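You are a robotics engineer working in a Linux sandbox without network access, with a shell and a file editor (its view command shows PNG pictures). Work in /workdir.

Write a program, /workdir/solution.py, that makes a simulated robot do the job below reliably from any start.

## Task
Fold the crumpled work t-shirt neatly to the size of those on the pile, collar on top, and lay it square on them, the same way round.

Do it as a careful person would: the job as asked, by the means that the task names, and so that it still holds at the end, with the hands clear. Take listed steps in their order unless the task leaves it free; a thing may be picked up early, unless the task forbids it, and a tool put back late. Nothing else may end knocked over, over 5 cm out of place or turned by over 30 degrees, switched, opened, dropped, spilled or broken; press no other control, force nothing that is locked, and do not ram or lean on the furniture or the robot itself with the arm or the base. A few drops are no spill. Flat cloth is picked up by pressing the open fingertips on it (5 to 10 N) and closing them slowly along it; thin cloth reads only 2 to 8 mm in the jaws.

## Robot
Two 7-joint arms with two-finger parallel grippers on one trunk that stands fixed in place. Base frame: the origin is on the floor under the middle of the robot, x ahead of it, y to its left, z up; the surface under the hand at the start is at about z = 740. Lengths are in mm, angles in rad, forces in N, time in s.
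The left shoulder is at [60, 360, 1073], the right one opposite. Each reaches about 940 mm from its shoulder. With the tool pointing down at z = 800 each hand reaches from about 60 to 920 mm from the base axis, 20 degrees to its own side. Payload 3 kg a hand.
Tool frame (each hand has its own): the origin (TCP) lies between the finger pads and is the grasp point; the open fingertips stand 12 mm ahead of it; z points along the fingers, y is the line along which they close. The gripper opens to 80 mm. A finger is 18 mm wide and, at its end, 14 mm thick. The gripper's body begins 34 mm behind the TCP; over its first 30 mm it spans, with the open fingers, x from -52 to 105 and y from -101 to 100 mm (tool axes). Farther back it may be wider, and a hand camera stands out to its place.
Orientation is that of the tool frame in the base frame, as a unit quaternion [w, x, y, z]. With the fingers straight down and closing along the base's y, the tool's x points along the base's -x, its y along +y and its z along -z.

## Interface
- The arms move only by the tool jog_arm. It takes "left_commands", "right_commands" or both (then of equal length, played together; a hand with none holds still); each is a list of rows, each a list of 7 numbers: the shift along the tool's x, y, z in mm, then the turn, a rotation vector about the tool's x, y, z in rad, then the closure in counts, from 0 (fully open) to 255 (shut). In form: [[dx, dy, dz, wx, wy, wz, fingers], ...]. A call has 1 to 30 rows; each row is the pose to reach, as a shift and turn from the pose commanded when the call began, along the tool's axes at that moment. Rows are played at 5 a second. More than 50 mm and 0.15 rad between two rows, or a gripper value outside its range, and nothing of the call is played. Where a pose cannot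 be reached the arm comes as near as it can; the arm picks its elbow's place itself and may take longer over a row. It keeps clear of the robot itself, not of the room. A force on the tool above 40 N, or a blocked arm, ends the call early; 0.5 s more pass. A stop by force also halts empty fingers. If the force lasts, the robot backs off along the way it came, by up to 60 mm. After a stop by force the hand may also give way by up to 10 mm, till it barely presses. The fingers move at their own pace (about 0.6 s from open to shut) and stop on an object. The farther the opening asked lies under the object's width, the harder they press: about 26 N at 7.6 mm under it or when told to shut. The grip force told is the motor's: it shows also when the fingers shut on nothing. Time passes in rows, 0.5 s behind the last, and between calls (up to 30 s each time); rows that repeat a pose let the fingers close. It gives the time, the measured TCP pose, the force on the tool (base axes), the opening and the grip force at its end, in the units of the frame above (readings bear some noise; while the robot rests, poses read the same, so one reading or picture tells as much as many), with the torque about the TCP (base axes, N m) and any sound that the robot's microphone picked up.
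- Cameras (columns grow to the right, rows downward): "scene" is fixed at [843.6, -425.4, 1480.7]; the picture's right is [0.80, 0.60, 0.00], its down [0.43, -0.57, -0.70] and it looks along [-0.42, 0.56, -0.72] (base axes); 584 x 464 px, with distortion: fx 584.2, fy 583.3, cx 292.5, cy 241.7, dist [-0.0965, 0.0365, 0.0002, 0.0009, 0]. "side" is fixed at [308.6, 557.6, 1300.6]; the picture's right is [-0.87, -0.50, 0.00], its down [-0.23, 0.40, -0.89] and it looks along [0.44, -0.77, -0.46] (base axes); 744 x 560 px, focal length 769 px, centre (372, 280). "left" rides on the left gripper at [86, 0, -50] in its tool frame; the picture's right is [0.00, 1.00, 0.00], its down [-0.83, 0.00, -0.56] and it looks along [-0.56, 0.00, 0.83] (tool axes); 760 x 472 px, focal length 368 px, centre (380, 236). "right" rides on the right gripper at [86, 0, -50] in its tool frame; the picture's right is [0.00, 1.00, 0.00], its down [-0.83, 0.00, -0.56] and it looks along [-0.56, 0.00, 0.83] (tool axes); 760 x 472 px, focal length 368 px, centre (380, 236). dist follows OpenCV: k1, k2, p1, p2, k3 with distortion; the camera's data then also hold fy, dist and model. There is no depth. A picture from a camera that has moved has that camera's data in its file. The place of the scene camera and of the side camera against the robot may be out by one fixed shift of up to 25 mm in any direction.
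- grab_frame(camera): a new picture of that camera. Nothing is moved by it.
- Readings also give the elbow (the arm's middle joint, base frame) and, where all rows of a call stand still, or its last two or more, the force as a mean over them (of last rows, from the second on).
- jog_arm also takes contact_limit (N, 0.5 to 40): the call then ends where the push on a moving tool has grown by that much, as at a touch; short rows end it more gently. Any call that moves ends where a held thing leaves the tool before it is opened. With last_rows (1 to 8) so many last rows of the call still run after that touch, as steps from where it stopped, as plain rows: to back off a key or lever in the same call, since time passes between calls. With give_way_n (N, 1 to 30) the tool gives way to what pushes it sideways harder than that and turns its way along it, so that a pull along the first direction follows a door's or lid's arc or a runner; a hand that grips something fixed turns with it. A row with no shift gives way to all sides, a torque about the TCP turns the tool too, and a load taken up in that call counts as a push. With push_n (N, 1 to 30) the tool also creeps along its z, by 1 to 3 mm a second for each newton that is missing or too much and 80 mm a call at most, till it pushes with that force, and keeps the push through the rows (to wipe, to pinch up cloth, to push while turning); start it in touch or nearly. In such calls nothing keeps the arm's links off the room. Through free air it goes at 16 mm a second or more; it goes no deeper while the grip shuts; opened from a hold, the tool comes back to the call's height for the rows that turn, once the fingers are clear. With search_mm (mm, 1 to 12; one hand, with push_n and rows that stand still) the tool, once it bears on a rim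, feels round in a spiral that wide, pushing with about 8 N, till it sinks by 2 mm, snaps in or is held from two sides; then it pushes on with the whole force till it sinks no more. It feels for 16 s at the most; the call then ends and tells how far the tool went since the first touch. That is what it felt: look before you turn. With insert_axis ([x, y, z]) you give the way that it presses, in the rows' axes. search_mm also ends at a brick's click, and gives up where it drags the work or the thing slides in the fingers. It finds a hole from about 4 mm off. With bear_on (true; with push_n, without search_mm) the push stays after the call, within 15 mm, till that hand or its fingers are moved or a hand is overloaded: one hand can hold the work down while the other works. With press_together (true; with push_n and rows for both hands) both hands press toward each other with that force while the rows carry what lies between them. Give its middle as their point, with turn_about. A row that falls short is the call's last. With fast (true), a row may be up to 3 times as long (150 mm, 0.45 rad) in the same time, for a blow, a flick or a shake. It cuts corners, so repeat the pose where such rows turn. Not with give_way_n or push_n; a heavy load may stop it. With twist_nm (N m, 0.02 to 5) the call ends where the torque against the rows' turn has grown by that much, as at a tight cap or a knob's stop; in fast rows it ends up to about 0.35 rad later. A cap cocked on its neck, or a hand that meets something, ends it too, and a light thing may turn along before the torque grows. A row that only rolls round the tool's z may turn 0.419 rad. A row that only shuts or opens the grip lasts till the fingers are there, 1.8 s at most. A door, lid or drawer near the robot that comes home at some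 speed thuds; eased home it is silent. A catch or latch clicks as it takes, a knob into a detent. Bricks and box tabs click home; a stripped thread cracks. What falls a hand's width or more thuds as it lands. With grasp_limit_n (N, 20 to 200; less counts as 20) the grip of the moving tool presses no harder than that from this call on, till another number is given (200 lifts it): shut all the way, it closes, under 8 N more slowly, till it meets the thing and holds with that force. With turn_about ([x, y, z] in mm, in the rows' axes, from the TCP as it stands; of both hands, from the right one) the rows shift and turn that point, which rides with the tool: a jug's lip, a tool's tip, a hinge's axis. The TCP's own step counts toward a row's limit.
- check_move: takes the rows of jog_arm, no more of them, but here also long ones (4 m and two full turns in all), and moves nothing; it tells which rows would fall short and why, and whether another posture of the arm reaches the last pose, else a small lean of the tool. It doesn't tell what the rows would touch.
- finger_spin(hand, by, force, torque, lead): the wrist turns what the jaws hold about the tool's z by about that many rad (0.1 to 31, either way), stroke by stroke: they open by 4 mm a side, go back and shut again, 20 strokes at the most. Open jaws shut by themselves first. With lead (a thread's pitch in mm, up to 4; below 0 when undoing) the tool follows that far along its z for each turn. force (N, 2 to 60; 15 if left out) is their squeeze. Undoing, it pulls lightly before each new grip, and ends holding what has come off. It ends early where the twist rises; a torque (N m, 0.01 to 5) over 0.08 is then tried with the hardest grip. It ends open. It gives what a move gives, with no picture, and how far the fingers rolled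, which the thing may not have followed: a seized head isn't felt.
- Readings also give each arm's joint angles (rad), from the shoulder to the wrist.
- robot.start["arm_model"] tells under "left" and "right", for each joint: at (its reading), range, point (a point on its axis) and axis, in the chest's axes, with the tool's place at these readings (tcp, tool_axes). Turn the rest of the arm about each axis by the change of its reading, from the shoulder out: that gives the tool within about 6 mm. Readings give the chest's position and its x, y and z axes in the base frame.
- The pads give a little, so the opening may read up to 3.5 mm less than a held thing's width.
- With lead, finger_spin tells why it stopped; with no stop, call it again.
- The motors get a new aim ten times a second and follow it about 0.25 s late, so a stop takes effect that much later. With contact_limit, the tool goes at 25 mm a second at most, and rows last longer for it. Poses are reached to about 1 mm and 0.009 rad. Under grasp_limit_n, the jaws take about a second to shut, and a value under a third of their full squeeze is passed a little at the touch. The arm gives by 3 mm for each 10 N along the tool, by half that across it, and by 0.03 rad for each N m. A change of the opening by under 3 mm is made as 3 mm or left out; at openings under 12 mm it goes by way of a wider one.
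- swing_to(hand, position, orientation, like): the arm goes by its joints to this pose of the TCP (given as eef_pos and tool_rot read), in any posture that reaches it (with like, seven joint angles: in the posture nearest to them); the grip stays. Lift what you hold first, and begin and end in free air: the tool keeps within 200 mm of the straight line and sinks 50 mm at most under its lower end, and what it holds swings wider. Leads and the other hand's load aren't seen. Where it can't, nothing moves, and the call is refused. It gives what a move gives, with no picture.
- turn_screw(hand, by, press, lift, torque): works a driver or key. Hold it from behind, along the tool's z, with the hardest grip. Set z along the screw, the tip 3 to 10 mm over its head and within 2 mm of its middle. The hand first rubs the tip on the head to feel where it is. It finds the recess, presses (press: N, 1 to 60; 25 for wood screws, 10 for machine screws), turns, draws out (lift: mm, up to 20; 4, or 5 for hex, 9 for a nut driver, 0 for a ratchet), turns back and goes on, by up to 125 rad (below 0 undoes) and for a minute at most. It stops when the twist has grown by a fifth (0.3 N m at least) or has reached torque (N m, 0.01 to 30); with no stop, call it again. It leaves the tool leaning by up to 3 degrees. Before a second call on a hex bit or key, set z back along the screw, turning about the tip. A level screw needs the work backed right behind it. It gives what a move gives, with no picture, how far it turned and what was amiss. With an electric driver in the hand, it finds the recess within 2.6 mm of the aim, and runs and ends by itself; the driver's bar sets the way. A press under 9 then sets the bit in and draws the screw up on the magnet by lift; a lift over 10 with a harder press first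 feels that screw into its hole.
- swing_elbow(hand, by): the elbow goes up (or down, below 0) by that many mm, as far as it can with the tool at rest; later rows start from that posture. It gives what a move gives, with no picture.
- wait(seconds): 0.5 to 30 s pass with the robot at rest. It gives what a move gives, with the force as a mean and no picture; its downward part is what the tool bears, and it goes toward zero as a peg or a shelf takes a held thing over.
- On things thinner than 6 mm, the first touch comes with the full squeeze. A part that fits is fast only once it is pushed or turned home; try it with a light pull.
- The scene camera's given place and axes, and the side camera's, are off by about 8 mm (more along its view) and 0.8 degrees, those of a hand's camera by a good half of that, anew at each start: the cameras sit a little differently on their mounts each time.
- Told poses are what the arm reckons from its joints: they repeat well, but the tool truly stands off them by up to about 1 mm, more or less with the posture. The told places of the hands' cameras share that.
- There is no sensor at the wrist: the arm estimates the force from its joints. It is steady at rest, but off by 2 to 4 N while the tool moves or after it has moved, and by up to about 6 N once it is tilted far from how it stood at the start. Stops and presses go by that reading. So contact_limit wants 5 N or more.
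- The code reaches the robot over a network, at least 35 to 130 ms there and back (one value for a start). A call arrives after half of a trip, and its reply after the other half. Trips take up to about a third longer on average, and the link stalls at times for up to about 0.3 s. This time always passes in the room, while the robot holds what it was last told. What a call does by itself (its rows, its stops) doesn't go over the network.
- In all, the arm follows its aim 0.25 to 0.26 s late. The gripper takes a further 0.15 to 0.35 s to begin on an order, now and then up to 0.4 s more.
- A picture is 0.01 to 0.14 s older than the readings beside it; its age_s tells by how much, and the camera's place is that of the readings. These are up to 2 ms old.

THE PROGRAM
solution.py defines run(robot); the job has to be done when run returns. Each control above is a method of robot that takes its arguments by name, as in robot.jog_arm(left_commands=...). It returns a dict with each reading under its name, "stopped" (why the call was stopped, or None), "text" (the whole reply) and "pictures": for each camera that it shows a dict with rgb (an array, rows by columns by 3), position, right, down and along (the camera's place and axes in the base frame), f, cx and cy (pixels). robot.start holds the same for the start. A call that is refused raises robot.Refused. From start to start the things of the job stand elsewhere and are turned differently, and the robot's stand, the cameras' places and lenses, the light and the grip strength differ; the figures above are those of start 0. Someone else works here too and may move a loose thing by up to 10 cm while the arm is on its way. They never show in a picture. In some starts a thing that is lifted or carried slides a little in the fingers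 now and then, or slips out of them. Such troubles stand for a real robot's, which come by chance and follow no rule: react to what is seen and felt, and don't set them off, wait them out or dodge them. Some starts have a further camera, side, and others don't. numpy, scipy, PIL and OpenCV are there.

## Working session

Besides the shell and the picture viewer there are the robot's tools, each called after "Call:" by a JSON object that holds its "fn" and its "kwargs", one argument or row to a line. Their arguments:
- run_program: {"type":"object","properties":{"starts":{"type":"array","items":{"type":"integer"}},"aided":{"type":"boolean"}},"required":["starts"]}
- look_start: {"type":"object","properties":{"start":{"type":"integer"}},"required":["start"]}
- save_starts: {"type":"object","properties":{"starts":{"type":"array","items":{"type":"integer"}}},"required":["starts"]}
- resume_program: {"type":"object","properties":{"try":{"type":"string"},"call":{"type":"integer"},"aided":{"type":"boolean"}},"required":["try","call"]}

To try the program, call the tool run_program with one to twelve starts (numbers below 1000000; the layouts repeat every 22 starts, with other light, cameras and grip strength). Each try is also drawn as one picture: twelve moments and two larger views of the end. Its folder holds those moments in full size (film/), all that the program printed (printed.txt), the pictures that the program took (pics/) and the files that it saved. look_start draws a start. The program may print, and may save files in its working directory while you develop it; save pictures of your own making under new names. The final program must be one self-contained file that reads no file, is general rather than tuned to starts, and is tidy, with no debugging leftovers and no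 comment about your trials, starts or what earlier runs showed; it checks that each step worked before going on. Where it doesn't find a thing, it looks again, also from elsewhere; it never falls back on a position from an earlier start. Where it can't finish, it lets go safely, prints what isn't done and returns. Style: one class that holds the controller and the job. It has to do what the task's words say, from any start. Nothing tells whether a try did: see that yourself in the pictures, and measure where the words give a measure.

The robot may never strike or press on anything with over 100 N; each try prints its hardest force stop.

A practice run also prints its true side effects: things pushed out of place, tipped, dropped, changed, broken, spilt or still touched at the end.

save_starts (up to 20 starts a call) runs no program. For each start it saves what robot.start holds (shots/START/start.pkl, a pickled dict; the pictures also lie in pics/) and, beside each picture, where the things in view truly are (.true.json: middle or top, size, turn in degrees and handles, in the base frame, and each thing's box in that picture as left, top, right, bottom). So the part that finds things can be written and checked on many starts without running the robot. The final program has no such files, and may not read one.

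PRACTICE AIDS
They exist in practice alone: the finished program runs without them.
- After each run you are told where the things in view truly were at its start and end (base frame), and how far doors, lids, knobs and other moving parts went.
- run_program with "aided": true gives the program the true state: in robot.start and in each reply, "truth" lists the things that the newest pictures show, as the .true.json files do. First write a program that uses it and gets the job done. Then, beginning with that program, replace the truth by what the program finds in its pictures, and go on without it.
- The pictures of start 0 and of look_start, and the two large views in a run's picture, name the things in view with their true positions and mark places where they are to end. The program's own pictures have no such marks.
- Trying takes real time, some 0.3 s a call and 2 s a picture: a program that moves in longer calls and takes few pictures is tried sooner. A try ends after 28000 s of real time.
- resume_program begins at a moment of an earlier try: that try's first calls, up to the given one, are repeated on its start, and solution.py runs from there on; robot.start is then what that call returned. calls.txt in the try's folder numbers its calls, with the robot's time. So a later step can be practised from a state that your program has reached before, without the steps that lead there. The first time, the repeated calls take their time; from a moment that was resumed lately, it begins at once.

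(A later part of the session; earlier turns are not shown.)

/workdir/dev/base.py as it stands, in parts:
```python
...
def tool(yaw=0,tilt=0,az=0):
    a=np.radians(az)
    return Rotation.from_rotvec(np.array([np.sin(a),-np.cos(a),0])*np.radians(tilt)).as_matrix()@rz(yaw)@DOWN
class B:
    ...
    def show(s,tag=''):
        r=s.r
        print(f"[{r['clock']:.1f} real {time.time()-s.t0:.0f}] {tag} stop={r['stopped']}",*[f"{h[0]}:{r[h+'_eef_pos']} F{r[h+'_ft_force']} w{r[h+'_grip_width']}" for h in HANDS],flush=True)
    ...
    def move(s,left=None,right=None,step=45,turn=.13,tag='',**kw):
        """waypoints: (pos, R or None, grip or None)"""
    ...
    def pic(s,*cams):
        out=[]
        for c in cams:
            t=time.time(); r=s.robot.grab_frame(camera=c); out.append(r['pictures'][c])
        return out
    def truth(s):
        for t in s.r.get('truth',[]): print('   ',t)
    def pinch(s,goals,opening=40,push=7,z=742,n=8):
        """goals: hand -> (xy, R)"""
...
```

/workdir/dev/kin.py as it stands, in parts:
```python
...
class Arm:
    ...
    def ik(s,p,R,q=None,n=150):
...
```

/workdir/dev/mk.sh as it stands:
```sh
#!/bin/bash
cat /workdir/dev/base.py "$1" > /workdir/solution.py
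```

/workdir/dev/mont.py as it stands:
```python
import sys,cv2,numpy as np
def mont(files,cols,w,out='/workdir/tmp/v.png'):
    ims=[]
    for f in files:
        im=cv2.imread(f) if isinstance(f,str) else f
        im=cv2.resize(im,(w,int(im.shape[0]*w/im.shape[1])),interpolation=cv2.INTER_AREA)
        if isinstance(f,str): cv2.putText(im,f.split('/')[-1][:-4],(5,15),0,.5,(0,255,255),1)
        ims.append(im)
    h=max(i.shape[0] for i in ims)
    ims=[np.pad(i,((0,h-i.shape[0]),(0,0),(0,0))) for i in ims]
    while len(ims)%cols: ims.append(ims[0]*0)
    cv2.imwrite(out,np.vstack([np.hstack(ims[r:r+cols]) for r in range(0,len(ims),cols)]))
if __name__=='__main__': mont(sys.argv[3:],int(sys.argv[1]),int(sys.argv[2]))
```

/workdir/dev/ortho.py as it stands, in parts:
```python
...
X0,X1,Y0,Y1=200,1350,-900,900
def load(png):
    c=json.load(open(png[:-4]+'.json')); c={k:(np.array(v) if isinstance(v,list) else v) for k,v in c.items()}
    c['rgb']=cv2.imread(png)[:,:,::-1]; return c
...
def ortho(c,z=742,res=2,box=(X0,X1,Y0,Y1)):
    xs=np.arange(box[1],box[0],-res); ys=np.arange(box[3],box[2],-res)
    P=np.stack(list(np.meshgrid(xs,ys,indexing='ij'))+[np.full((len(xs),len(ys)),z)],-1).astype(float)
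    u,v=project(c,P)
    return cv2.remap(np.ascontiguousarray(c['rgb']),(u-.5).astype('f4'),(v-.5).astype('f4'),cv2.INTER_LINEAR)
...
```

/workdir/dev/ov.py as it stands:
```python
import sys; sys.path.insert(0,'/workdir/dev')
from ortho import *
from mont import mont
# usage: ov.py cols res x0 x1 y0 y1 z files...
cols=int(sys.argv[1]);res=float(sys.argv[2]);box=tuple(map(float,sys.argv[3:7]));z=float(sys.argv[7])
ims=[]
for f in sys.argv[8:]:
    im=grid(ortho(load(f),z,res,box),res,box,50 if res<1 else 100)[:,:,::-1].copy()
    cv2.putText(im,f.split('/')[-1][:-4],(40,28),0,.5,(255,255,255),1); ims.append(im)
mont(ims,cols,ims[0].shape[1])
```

Call:
{"fn": "run_program", "kwargs": {
  "starts": [1],
  "aided": true
}}

```text
start 1: the program ran to its end; ended at 22 s after 17 calls; force stops 0; side effects: none; picture: runs/004_start1/film.png
truly, at the start (base frame, mm): blue work t-shirt middle [597.0, -1.0, 752.0], its own corners (two of the hem, then the upper outer ends) [[538.0, -256.0, 741.0], [691.0, -136.0, 742.0], [669.0, 151.0, 744.0], [567.0, -210.0, 741.0]], the middle of its top edge [706.0, 130.0, 742.0], 33% lying open
truly, at the end (base frame, mm): blue work t-shirt middle [599.0, -1.0, 752.0], its own corners (two of the hem, then the upper outer ends) [[538.0, -256.0, 741.0], [691.0, -136.0, 742.0], [682.0, 153.0, 743.0], [567.0, -210.0, 741.0]], the middle of its top edge [708.0, 128.0, 742.0], 33% lying open
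 real 1] up stop=None l:[700.3, 199.8, 900.1] F[0.3, -1.5, -0.4] w80.0 r:[480.7, -400.0, 1099.8] F[0.0, 0.0, 0.5] w80.0
[4.6 real 2] above stop=None l:[707.7, 200.0, 814.1] F[-0.3, -0.1, -0.1] w40.0 r:[480.2, -399.9, 1100.1] F[0.6, -0.7, 0.9] w80.0
[6.0 real 6] near stop=None l:[707.9, 199.8, 758.1] F[0.4, 0.8, 0.1] w40.0 r:[479.9, -399.8, 1099.9] F[-0.5, 0.0, -0.1] w80.0
[7.5 real 15] press stop=None l:[708.7, 200.0, 755.9] F[-2.8, 1.2, 6.3] w40.4 r:[479.8, -399.8, 1100.0] F[-0.7, 0.0, 0.0] w80.0
[11.9 real 39] close stop=None l:[708.4, 199.5, 754.6] F[-3.5, 1.9, 7.5] w0.0 r:[479.8, -399.8, 1100.0] F[-0.7, -0.1, -0.2] w80.0
clock: 11.9
left_eef_pos: [708.4, 199.5, 754.6]
left_tool_rot: [-0.001, 0.706, 0.708, 0.001]
left_ft_force: [-3.5, 1.9, 7.5]
left_mean force: [-3.28, 0.75, 6.94]
left_wrist_torque: [-0.06, 0.05, -0.03]
left_grip_width: 0.0
left_grasp_force: 24.3
left_joint angles: [0.04, 0.848, 0.22, 1.681, -0.279, 0.644, -1.155]
left_elbow: [349.2, 331.0, 1221.0]
right_eef_pos: [479.8, -399.8, 1100.0]
right_tool_rot: [0.001, 0.001, 1.0, 0.0]
right_ft_force: [-0.7, -0.1, -0.2]
right_mean force: [-0.63, -0.03, -0.09]
right_wrist_torque: [-0.13, -0.27, -0.09]
right_grip_width: 80.0
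right_grasp_force: 0.0
right_joint angles: [-0.051, -0.405, -0.04, 2.416, -0.017, 1.129, -0.079]
right_elbow: [11.1, -361.0, 1395.9]
left joints allow a turn about the tool's z of: [2.793, -3.84]
chest position: [-0.1, 0.1, 1072.9]
chest axes: [[1.0, 0.0, 0.0002], [0.0, 1.0, 0.0], [-0.0002, 0.0, 1.0]]
[13.3 real 46] lift stop=None l:[707.6, 200.6, 826.1] F[-0.1, -0.8, -1.5] w0.0 r:[480.1, -399.7, 1099.9] F[0.4, 0.4, -0.3] w80.0
[15.6 real 49] lift stop=None l:[649.9, 151.9, 1101.2] F[0.7, 0.3, -0.3] w0.0 r:[480.4, -399.7, 1099.7] F[0.3, 0.0, -1.1] w80.0
[17.9 real 52] lift stop=None l:[550.1, 152.0, 1399.4] F[0.6, 0.6, -2.3] w0.0 r:[480.1, -399.6, 1099.9] F[-0.2, 0.2, -0.1] w80.0
[21.4 real 55] look stop=None l:[550.1, 151.8, 1399.8] F[0.7, 1.6, -0.5] w0.0 r:[449.7, -450.2, 1150.7] F[-0.8, 1.0, -0.2] w80.0
    {'name': 'blue work t-shirt', 'centre': [599.0, -1.0, 752.0], 'corners': [[724.0, 208.0, 742.0], [572.0, 284.0, 757.0], [469.0, -231.0, 750.0], [681.0, -240.0, 753.0]], 'top_z': 791.0, 'own_corners': [[538.0, -256.0, 741.0], [691.0, -136.0, 742.0], [682.0, 153.0, 743.0], [567.0, -210.0, 741.0]], 'lies_open': 0.33, 'neck': [708.0, 128.0, 742.0]}
[21.4 real 56] end stop=None l:[550.1, 151.8, 1399.8] F[0.7, 1.6, -0.5] w0.0 r:[449.7, -450.2, 1150.7] F[-0.8, 1.0, -0.2] w80.0
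```

```bash
cd /workdir; python3 dev/mont.py 3 600 $(ls runs/004_start1/pics/*.png | grep -v 000_ | head -3)
```

```text
(no output)
```

View /workdir/tmp/v.png

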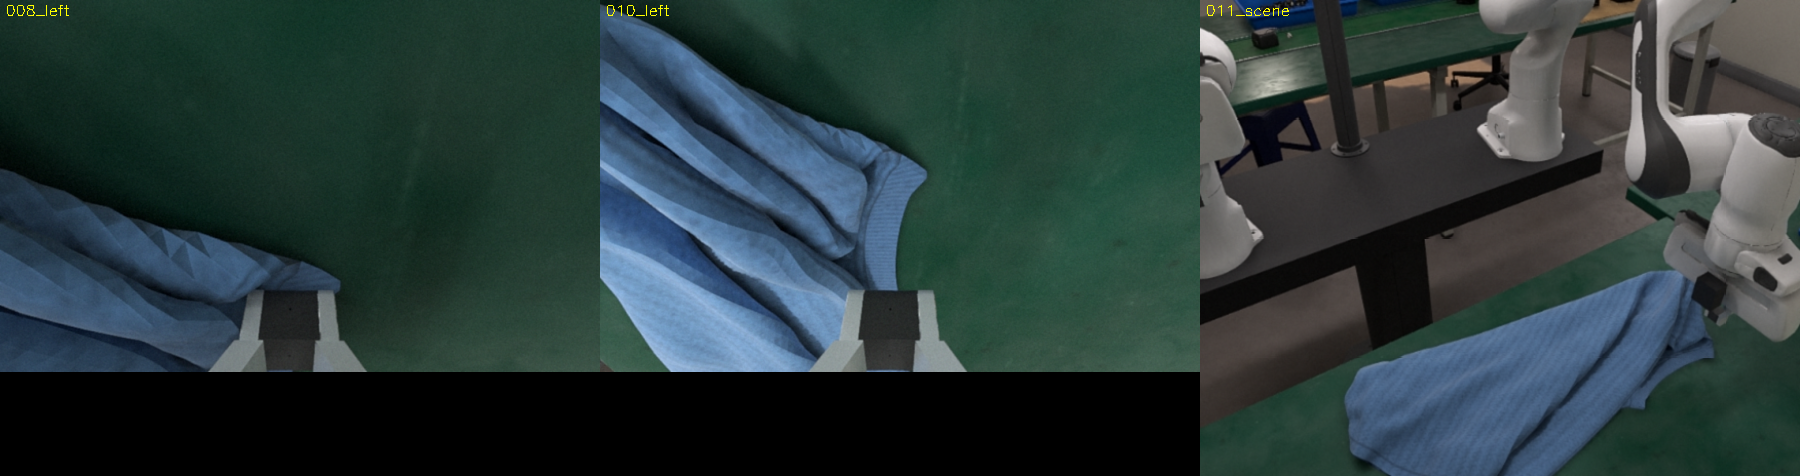

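```bash
cd /workdir; cat > dev/e2.py <<'E'
def run(robot):
    b=B(robot)
    b.move(left=([700,200,900],tool(0)),right=([480,-400,1100],tool(0)),tag='up')
    b.pinch({'left':((699,180),tool(0))},opening=40,n=6)
    b.pic('left')
    b.move(left=([720,180,830],),step=20,tag='lift')
    b.pic('left','scene')
    if b.r['left_grip_width']<0.5: return
    b.move(left=([650,150,1100],),step=40,tag='lift')
    b.pic('scene','side')
    b.move(left=([550,150,1400],),right=([450,-450,1150],tool(90,55,90)),step=40,tag='lift')
    b.pic('scene','side','right')
    b.truth()
    b.show('end')
E
dev/mk.sh dev/e2.py
```

```text
(no output)
```

Call:
{"fn": "run_program", "kwargs": {
  "starts": [1],
  "aided": true
}}

```text
start 1: the program ran to its end; ended at 17 s after 16 calls; force stops 0; side effects: work tee is still touched; picture: runs/005_start1/film.png
truly, at the start (base frame, mm): blue work t-shirt middle [597.0, -1.0, 752.0], its own corners (two of the hem, then the upper outer ends) [[538.0, -256.0, 741.0], [691.0, -136.0, 742.0], [669.0, 151.0, 744.0], [567.0, -210.0, 741.0]], the middle of its top edge [706.0, 130.0, 742.0], 33% lying open
truly, at the end (base frame, mm): blue work t-shirt middle [526.0, 139.0, 1035.0], its own corners (two of the hem, then the upper outer ends) [[459.0, 39.0, 752.0], [598.0, 74.0, 767.0], [462.0, 102.0, 1108.0], [586.0, 128.0, 960.0]], the middle of its top edge [558.0, 155.0, 1339.0], 8% lying open
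[1.2 real 1] up stop=None l:[700.5, 200.3, 900.6] F[0.0, 0.5, -0.6] w80.0 r:[479.4, -400.7, 1099.7] F[0.6, 0.2, 1.3] w80.0
[2.6 real 1] above stop=None l:[698.2, 179.8, 813.5] F[0.8, -0.1, -0.6] w40.0 r:[480.2, -399.7, 1099.6] F[-0.6, 0.2, 1.4] w80.0
[4.0 real 5] near stop=None l:[699.6, 180.1, 759.0] F[-0.1, 0.1, -1.1] w40.0 r:[480.1, -399.8, 1099.6] F[-0.3, 0.1, 0.9] w80.0
[5.6 real 12] press stop=None l:[700.0, 179.9, 754.4] F[-3.1, 0.7, 6.7] w40.0 r:[479.9, -399.8, 1099.6] F[-0.2, 0.3, 1.2] w80.0
[9.1 real 33] close stop=None l:[700.4, 180.9, 754.3] F[1.1, 1.4, 6.4] w2.1 r:[480.0, -399.7, 1099.6] F[0.1, 0.2, 0.9] w80.0
[10.6 real 42] lift stop=None l:[718.9, 179.9, 824.7] F[0.6, 0.6, -2.2] w2.1 r:[480.2, -399.8, 1099.5] F[0.3, 0.2, 0.9] w80.0
[12.8 real 60] lift stop=None l:[648.7, 150.9, 1100.0] F[1.1, 1.4, -2.2] w2.1 r:[480.3, -399.6, 1099.5] F[1.0, 0.0, 0.2] w80.0
[16.4 real 82] lift stop=None l:[550.2, 151.5, 1400.8] F[0.1, 0.1, -2.2] w2.1 r:[449.6, -450.2, 1150.8] F[-0.7, -0.8, -0.6] w80.0
    {'name': 'blue work t-shirt', 'centre': [527.0, 140.0, 1036.0], 'corners': [[604.0, 72.0, 845.0], [605.0, 205.0, 926.0], [421.0, 133.0, 1076.0], [461.0, 36.0, 751.0]], 'top_z': 1396.0, 'own_corners': [[461.0, 36.0, 751.0], [602.0, 87.0, 767.0], [483.0, 84.0, 1110.0], [589.0, 144.0, 960.0]], 'lies_open': 0.08, 'neck': [558.0, 157.0, 1340.0]}
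[16.4 real 86] end stop=None l:[550.2, 151.5, 1400.8] F[0.1, 0.1, -2.2] w2.1 r:[449.6, -450.2, 1150.8] F[-0.7, -0.8, -0.6] w80.0
```

```bash
cd /workdir; python3 dev/mont.py 3 600 $(ls runs/005_start1/pics/*.png | grep -v 000_ ) runs/005_start1/film/11*
```

```text
(no output)
```

View /workdir/tmp/v.png

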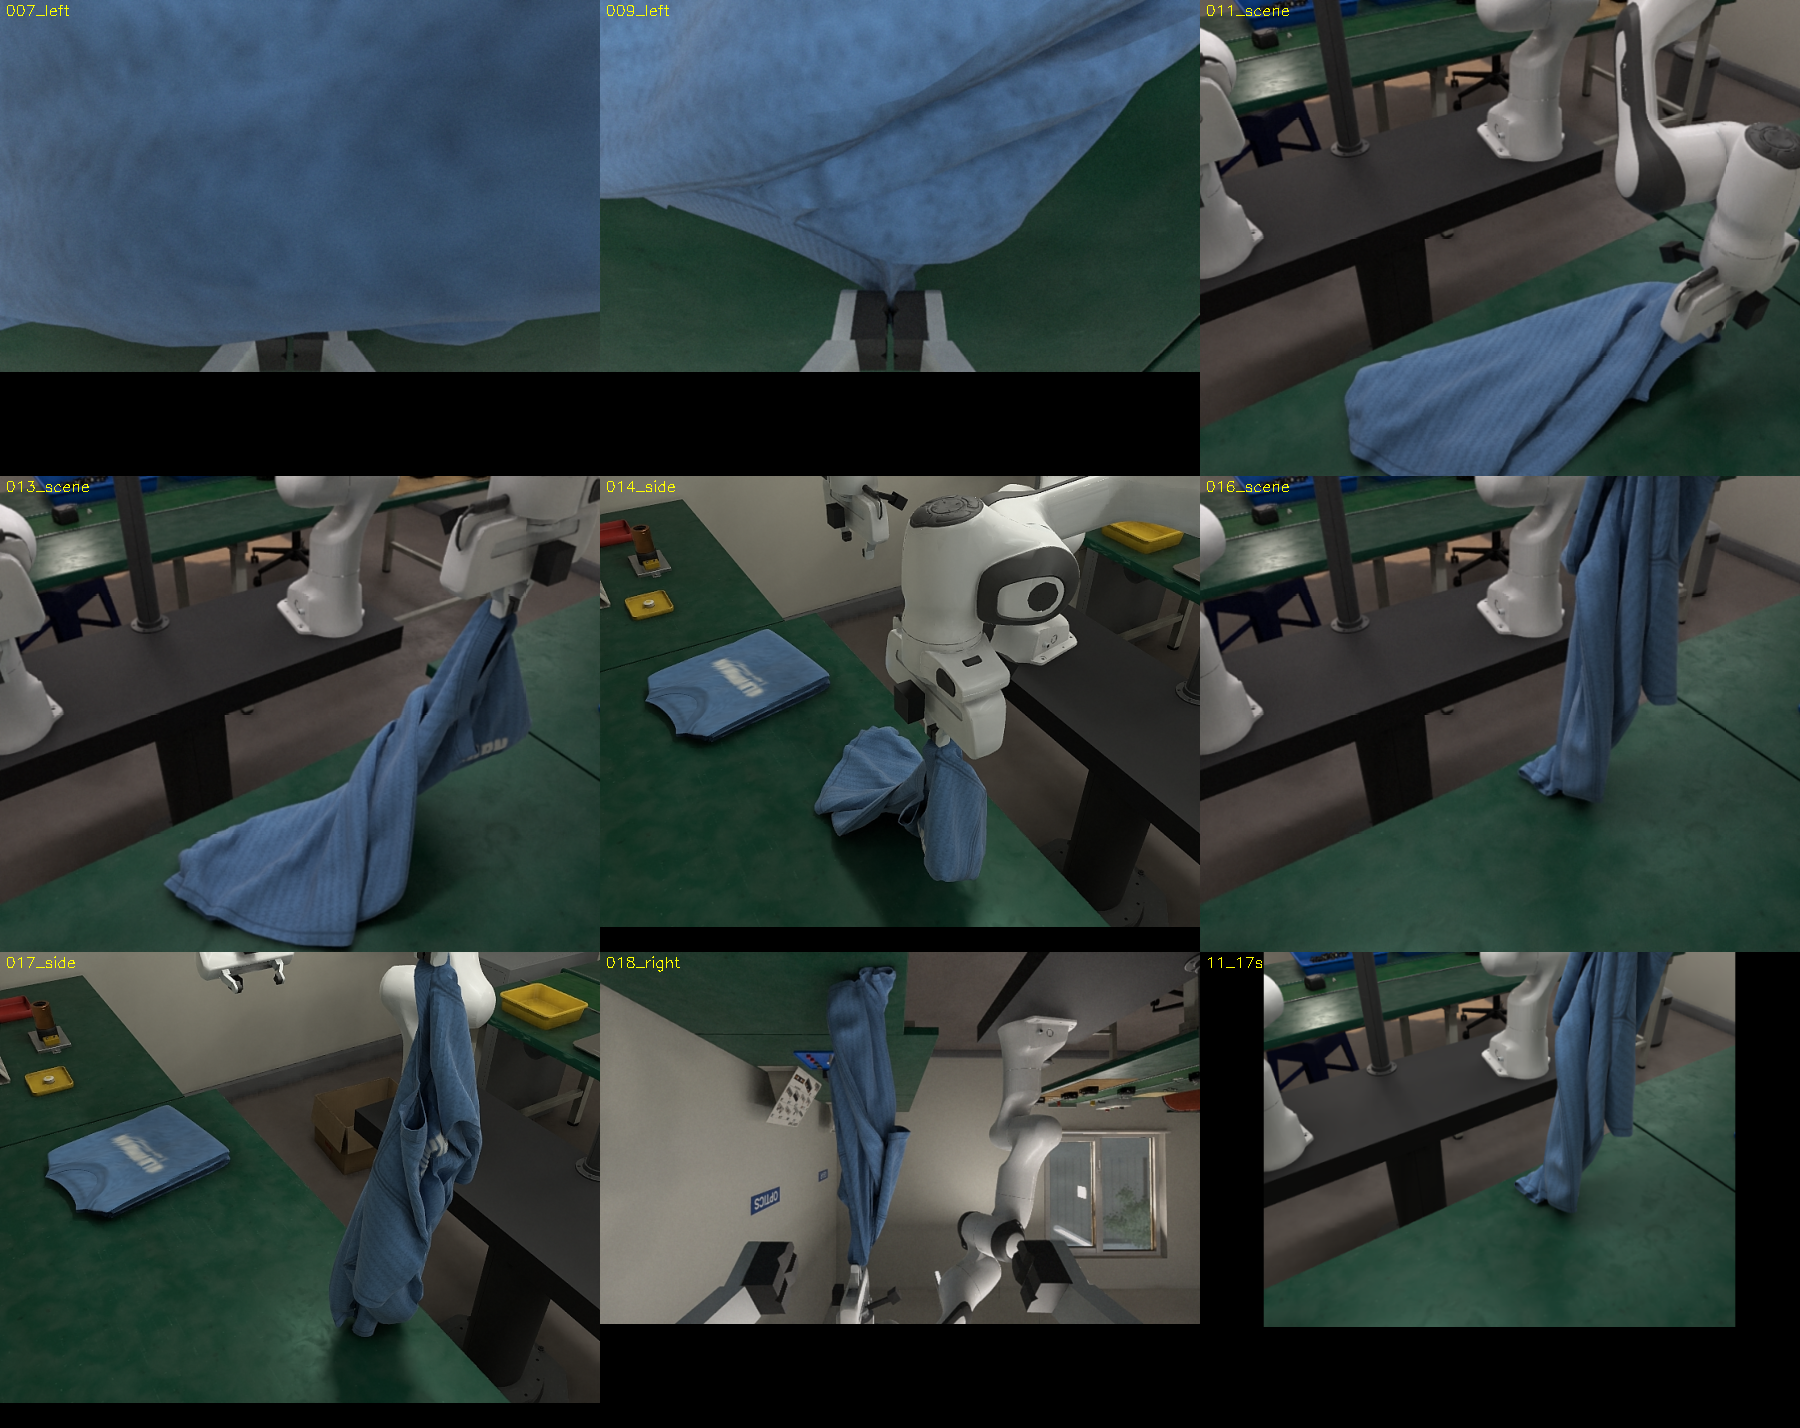

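View /workdir/runs/005_start1/film.png

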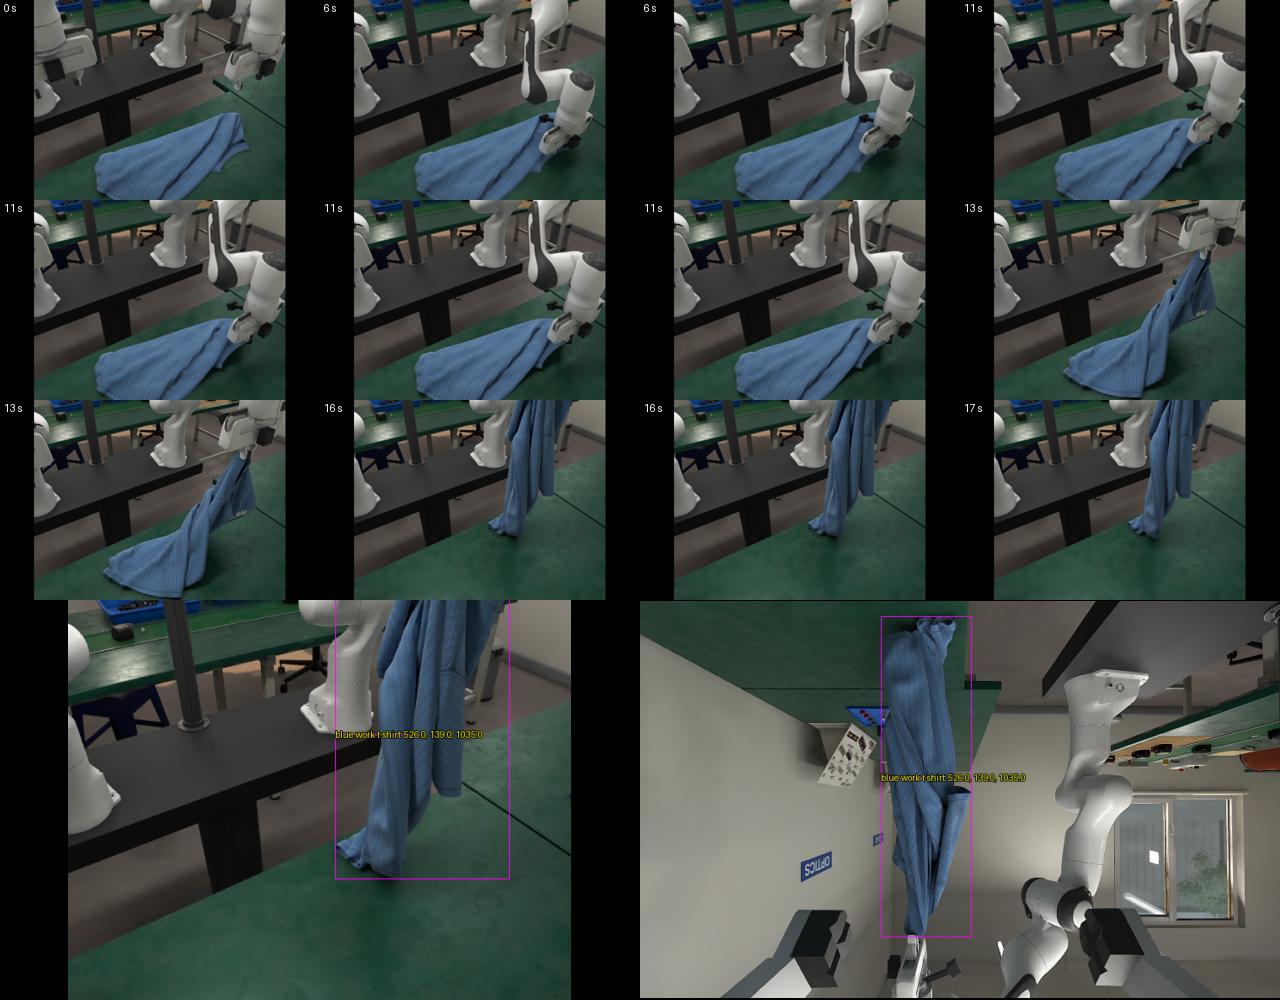

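```bash
cd /workdir; which gcc g++ cc clang; cat > dev/e3.py <<'E'
def run(robot):
    b=B(robot)
    b.move(left=([520,300,1100],tool(0)),right=([600,-190,950],tool(90,0)),tag='up')
    b.pic('right')
    b.move(right=([560,-270,830],tool(90,10,90)),tag='up')
    b.pic('right')
    b.move(right=([680,-160,830],tool(130,0,90)),tag='up')
    b.pic('right')
    b.move(right=([620,-200,1000],tool(90,-30,90)),tag='up')
    b.pic('right')
E
dev/mk.sh dev/e3.py
```

```text
which: no gcc in (/usr/local/sbin:/usr/local/bin:/usr/sbin:/usr/bin:/sbin:/bin)
which: no g++ in (/usr/local/sbin:/usr/local/bin:/usr/sbin:/usr/bin:/sbin:/bin)
which: no cc in (/usr/local/sbin:/usr/local/bin:/usr/sbin:/usr/bin:/sbin:/bin)
which: no clang in (/usr/local/sbin:/usr/local/bin:/usr/sbin:/usr/bin:/sbin:/bin)
```

Call:
{"fn": "run_program", "kwargs": {
  "starts": [1],
  "aided": true
}}

```text
start 1: the program ran to its end; ended at 9 s after 8 calls; force stops 0; side effects: none; picture: runs/006_start1/film.png
truly, at the start (base frame, mm): blue work t-shirt middle [597.0, -1.0, 752.0], its own corners (two of the hem, then the upper outer ends) [[538.0, -256.0, 741.0], [691.0, -136.0, 742.0], [669.0, 151.0, 744.0], [567.0, -210.0, 741.0]], the middle of its top edge [706.0, 130.0, 742.0], 33% lying open
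truly, at the end (base frame, mm): blue work t-shirt middle [597.0, -1.0, 752.0], its own corners (two of the hem, then the upper outer ends) [[538.0, -256.0, 741.0], [691.0, -136.0, 742.0], [669.0, 151.0, 744.0], [567.0, -210.0, 741.0]], the middle of its top edge [706.0, 130.0, 742.0], 33% lying open; folded work t-shirt middle [735.0, -543.0, 769.0], turned -79.0 degrees; folded work t-shirt middle [740.0, -543.0, 749.0], turned -82.0 degrees
[3.2 real 3] up stop=None l:[519.8, 300.6, 1100.1] F[-0.1, -1.1, -0.6] w80.0 r:[600.5, -189.8, 949.2] F[0.1, -1.1, 0.9] w80.0
[4.6 real 4] up stop=None l:[519.9, 300.4, 1100.2] F[-0.6, 0.8, -0.3] w80.0 r:[559.3, -269.7, 830.7] F[0.7, 0.0, 0.7] w80.0
[6.5 real 6] up stop=None l:[519.9, 300.2, 1100.2] F[-0.2, 0.6, 0.1] w80.0 r:[680.7, -159.9, 830.3] F[-0.8, -1.1, 0.2] w80.0
[8.5 real 8] up stop=None l:[520.0, 300.1, 1100.1] F[-0.5, 0.5, -0.3] w80.0 r:[618.7, -201.6, 999.8] F[1.5, -0.5, 0.2] w80.0
```

```bash
cd /workdir; python3 dev/mont.py 2 760 $(ls runs/006_start1/pics/*.png | grep -v 000_ ); cp tmp/v.png tmp/v2.png; python3 dev/ov.py 2 0.6 430 760 -330 -30 742 $(ls runs/006_start1/pics/*.png | grep -v 000_ | sed -n '1p;4p')
```

```text
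(no output)
```

View /workdir/tmp/v2.png

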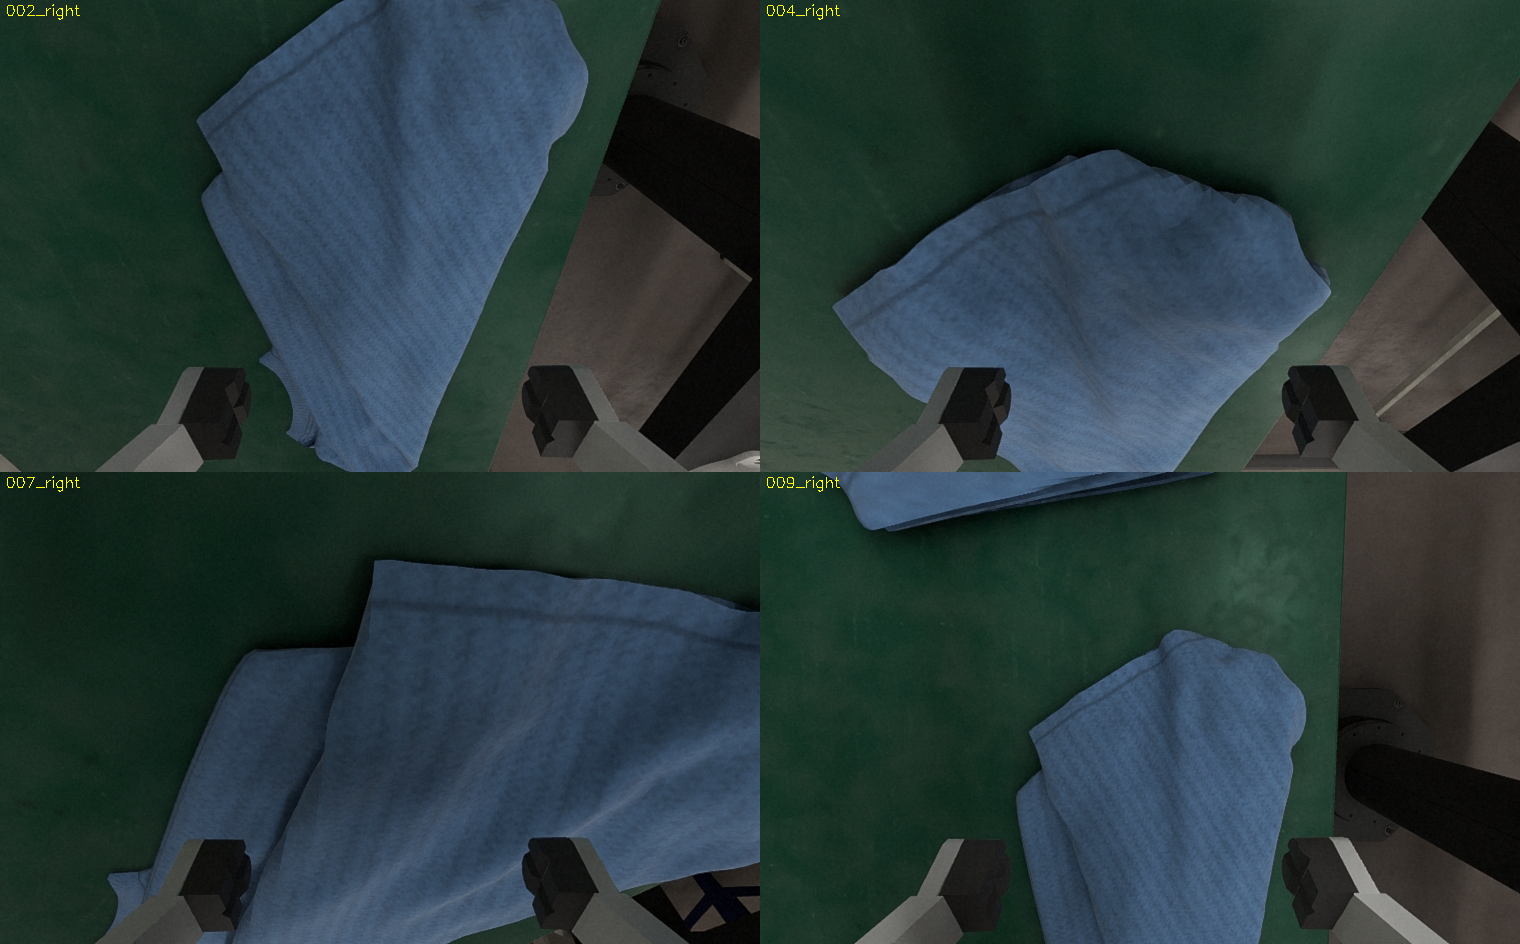

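View /workdir/tmp/v.png

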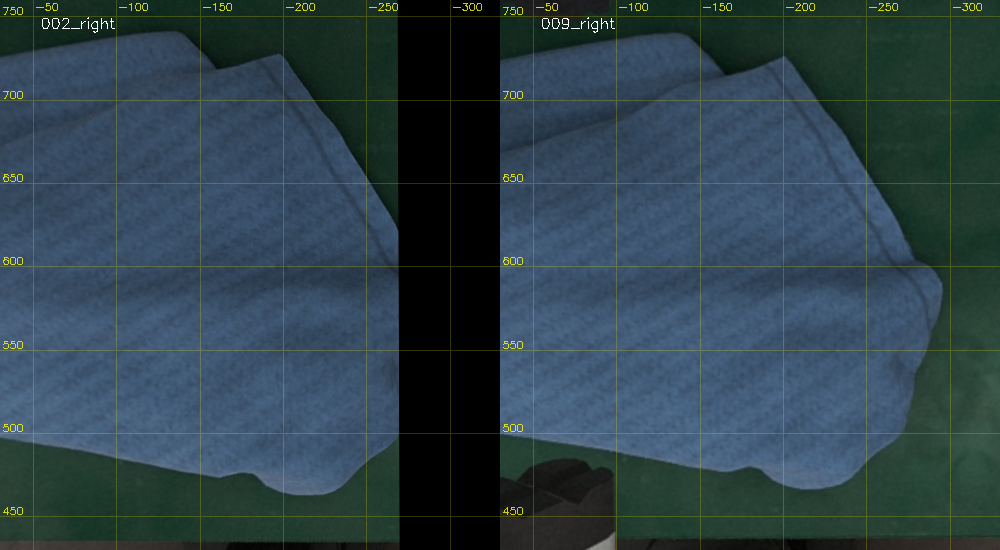

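```bash
cd /workdir; cat runs/005_start1/calls.txt | head -9; cat >> dev/base.py <<'E'
    def over(s,h='right',p=None):
        p=p or ([480,-60,1350] if h=='right' else [480,200,1350])
        s.move(**{h:(p,tool(0,-15))},tag='over',step=48); return s.pic(h)[0]
E
cat > dev/e4.py <<'E'
def run(robot):
    b=B(robot)
    b.move(left=([730,180,900],),right=([480,-100,1300],tool(0,-15)),tag='up')
    b.pic('right','side')
    b.move(left=([760,230,1000],),tag='up')
    b.pic('right','side')
    b.move(left=([820,280,790],),tag='up')
    b.pic('right','side')
    b.truth()
E
dev/mk.sh dev/e4.py
```

```text
1 1.2 s jog_arm
2 2.6 s jog_arm
3 4.0 s jog_arm
4 5.6 s jog_arm
5 9.1 s jog_arm
6 9.2 s grab_frame
7 10.6 s jog_arm
8 10.6 s grab_frame
9 10.7 s grab_frame
```

Call:
{"fn": "resume_program", "kwargs": {
  "try": "005_start1",
  "call": 5,
  "aided": true
}}

```text
start 1: the program ran to its end; ended at 15 s after 9 calls; force stops 0; side effects: work tee is still touched; picture: runs/007_start1/film.png
truly, at the start (base frame, mm): blue work t-shirt middle [597.0, -1.0, 752.0], its own corners (two of the hem, then the upper outer ends) [[538.0, -256.0, 741.0], [691.0, -136.0, 742.0], [669.0, 151.0, 744.0], [567.0, -210.0, 741.0]], the middle of its top edge [706.0, 130.0, 742.0], 33% lying open
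truly, at the end (base frame, mm): blue work t-shirt middle [680.0, 94.0, 756.0], its own corners (two of the hem, then the upper outer ends) [[520.0, -217.0, 751.0], [728.0, -35.0, 743.0], [623.0, 293.0, 741.0], [633.0, -90.0, 741.0]], the middle of its top edge [805.0, 241.0, 773.0], 32% lying open; lens tray middle [735.0, 710.0, 746.0], turned -90.0 degrees
[11.5 real 10] up stop=None l:[729.1, 180.6, 895.7] F[0.8, -0.2, -1.0] w2.1 r:[478.5, -99.7, 1300.7] F[-0.2, -0.9, -0.9] w80.0
[12.8 real 18] up stop=None l:[759.6, 230.2, 999.1] F[0.4, 0.2, -1.7] w2.1 r:[478.9, -100.2, 1300.4] F[0.4, 0.2, 0.1] w80.0
[14.6 real 28] up stop=None l:[821.0, 278.7, 790.7] F[1.0, 0.9, -0.4] w2.1 r:[478.6, -100.2, 1300.7] F[-0.8, -0.2, -0.2] w80.0
    {'name': 'blue work t-shirt', 'centre': [680.0, 94.0, 756.0], 'corners': [[845.0, 287.0, 773.0], [645.0, 308.0, 743.0], [520.0, -217.0, 751.0], [756.0, -115.0, 751.0]], 'top_z': 816.0, 'own_corners': [[520.0, -217.0, 751.0], [728.0, -35.0, 743.0], [623.0, 293.0, 741.0], [633.0, -90.0, 741.0]], 'lies_open': 0.32, 'neck': [805.0, 241.0, 773.0]}
    {'name': 'lens tray', 'centre': [735.0, 710.0, 746.0], 'size': [250.0, 250.0, 12.0], 'yaw': -90.0, 'tilt': 0, 'foot_top_z': [740.0, 752.0]}
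```

```bash
cd /workdir; cat > dev/last.sh <<'E'
#!/bin/bash
# last.sh cols width [sed range] : montage of the newest run's pictures
d=$(ls -d /workdir/runs/* | sort -V | tail -1)
python3 /workdir/dev/mont.py $1 $2 $(ls $d/pics/*.png | grep -v /000_ | sed -n "${3:-1,\$p}")
ls $d/pics | grep png | tr '\n' ' '
E
chmod +x dev/last.sh; dev/last.sh 2 700
```

```text
009_right.png 010_side.png 012_right.png 013_side.png 015_right.png 016_side.png 
```

View /workdir/tmp/v.png

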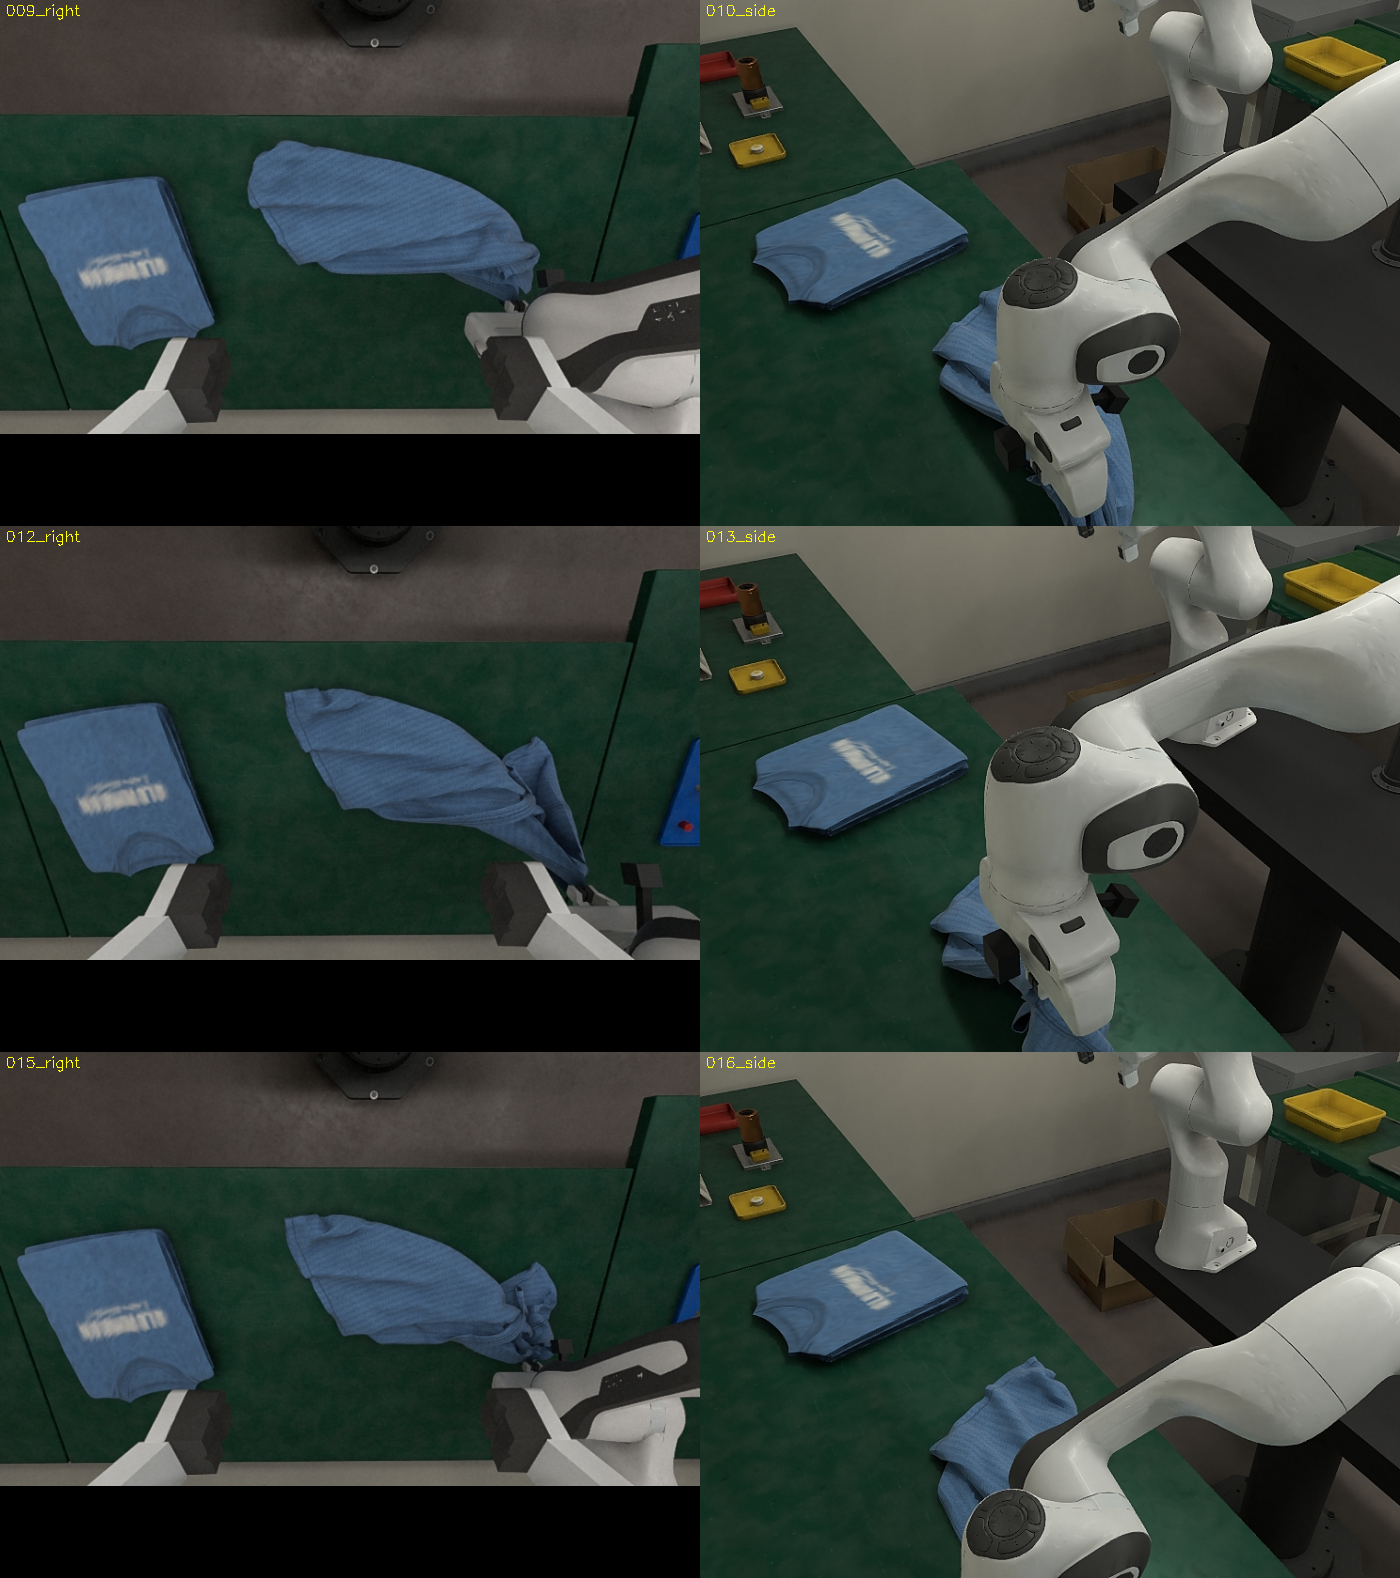

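```bash
cd /workdir; cat > /tmp/m.py <<'E'
import sys; sys.path.insert(0,'dev')
from ortho import *
for i in range(22):
    best=None
    for c in ('left','right','scene','side'):
        im=ortho(load(f'shots/{i}/pics/000_{c}.png'),740,2).astype(float)
        r,g,b=im.transpose(2,0,1)
        green=(g>1.35*r+2)&(g>b*.95)
        seen=im.sum(2)>0
        out=[]
        for col in range(300,560,10):
            rows=np.where(green[:,col])[0]
            if len(rows)>10 and rows.max()<len(im)-8 and seen[rows.max()+6,col]: out.append(X1-2*rows.max())
        if len(out)>4: print(i,c,np.percentile(out,30),end='; ')
    print()
E
python3 /tmp/m.py
cat > /tmp/m.py <<'E'
import sys; sys.path.insert(0,'dev')
from kin import *
st=pickle.load(open('shots/0/start.pkl','rb'))
a=Arm(st,'left')
for yaw in (0,-90,-180):
  print('yaw',yaw)
  tl=(45,60,75,90,105,120,135)
  print('    ',tl)
  for z in (1400,1500,1600,1650,1700,1750):
    out=[]
    for t in tl:
        ok=[];q=None
        for r in range(300,960,20):
            q2,e=a.ik(np.array([60+r,360,z]),tool(yaw,t),q,100)
            if e<1: ok.append(r);q=q2
        out.append((min(ok),max(ok)) if ok else 0)
    print(z,out)
E
python3 /tmp/m.py
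```

```text
0 left 839.6; 0 right 534.0; 0 scene 546.0; 0 side 532.0; 
1 left 712.4; 1 right 440.0; 1 scene 424.0; 1 side 424.0; 
2 left 486.0; 2 right 837.6; 2 scene 492.0; 2 side 492.0; 
3 left 792.0; 3 right 792.0; 3 scene 480.0; 3 side 472.0; 
4 left 476.0; 4 right 786.4; 4 scene 476.0; 4 side 470.0; 
5 left 700.4; 5 right 698.8; 5 scene 413.8; 5 side 432.0; 
6 left 574.0; 6 right 580.0; 6 scene 594.0; 6 side 578.0; 
7 left 720.0; 7 right 722.4; 7 scene 356.0; 7 side 368.0; 
8 right 826.4; 8 scene 482.0; 8 side 498.0; 
9 left 678.8; 9 right 676.8; 9 scene 380.0; 9 side 380.0; 
10 left 478.0; 10 right 484.0; 10 scene 484.0; 10 side 486.0; 
11 left 670.2; 11 right 675.2; 11 scene 391.0; 11 side 388.0; 
12 left 812.8; 12 right 480.0; 12 scene 460.0; 12 side 468.0; 
13 left 820.0; 13 right 814.4; 13 scene 426.0; 13 side 434.0; 
14 right 538.0; 14 scene 525.0; 14 side 532.0; 
15 left 476.0; 15 right 784.0; 15 scene 462.0; 15 side 470.0; 
16 left 814.0; 16 right 747.6; 16 scene 418.0; 
17 left 660.4; 17 right 625.6; 17 scene 386.0; 17 side 386.0; 
18 left 680.0; 18 right 628.4; 18 scene 400.0; 18 side 386.0; 
19 scene 370.0; 19 side 386.0; 
20 left 478.0; 20 right 482.0; 20 scene 496.0; 20 side 490.0; 
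21 left 482.0; 21 right 784.2; 21 scene 504.0; 21 side 456.0; 
yaw 0
     (45, 60, 75, 90, 105, 120, 135)
1400 [(300, 800), (300, 840), (300, 860), (300, 880), (300, 860), (840, 860), 0]
1500 [(300, 700), (300, 780), (300, 820), (300, 840), (300, 820), (800, 800), (780, 780)]
1600 [(300, 580), (300, 680), (300, 740), (300, 760), (300, 780), (300, 760), (740, 760)]
1650 [(300, 480), (300, 600), (300, 680), (300, 720), (300, 740), (300, 720), (700, 720)]
1700 [(300, 320), (300, 520), (300, 620), (300, 680), (300, 700), (300, 700), (660, 680)]
1750 [0, (300, 360), (300, 540), (300, 620), (300, 640), (300, 640), (300, 620)]
yaw -90
     (45, 60, 75, 90, 105, 120, 135)
1400 [(300, 800), (300, 840), (300, 860), (300, 880), (300, 860), (300, 360), (780, 880)]
1500 [(300, 700), (300, 780), (300, 820), (300, 840), (300, 820), (300, 480), (780, 840)]
1600 [(300, 580), (300, 680), (300, 740), (300, 760), (300, 760), (300, 760), (300, 340)]
1650 [(300, 480), (300, 600), (300, 680), (300, 720), (300, 740), (300, 720), (300, 380)]
1700 [(300, 320), (300, 520), (300, 620), (300, 680), (300, 700), (300, 680), (300, 420)]
1750 [0, (300, 360), (300, 540), (300, 620), (300, 640), (300, 640), (300, 620)]
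yaw -180
     (45, 60, 75, 90, 105, 120, 135)
1400 [(300, 800), (300, 840), (300, 860), (300, 880), (300, 860), (300, 360), (760, 880)]
1500 [(300, 700), (300, 780), (300, 820), (300, 820), (300, 820), (300, 480), (780, 840)]
1600 [(300, 580), (300, 680), (300, 740), (300, 760), (300, 760), (300, 760), (300, 340)]
1650 [(300, 480), (300, 600), (300, 680), (300, 720), (300, 740), (300, 720), (300, 380)]
1700 [(300, 320), (300, 520), (300, 620), (300, 680), (300, 700), (300, 680), (300, 420)]
1750 [0, (300, 360), (300, 540), (300, 620), (300, 640), (300, 640), (300, 620)]
```

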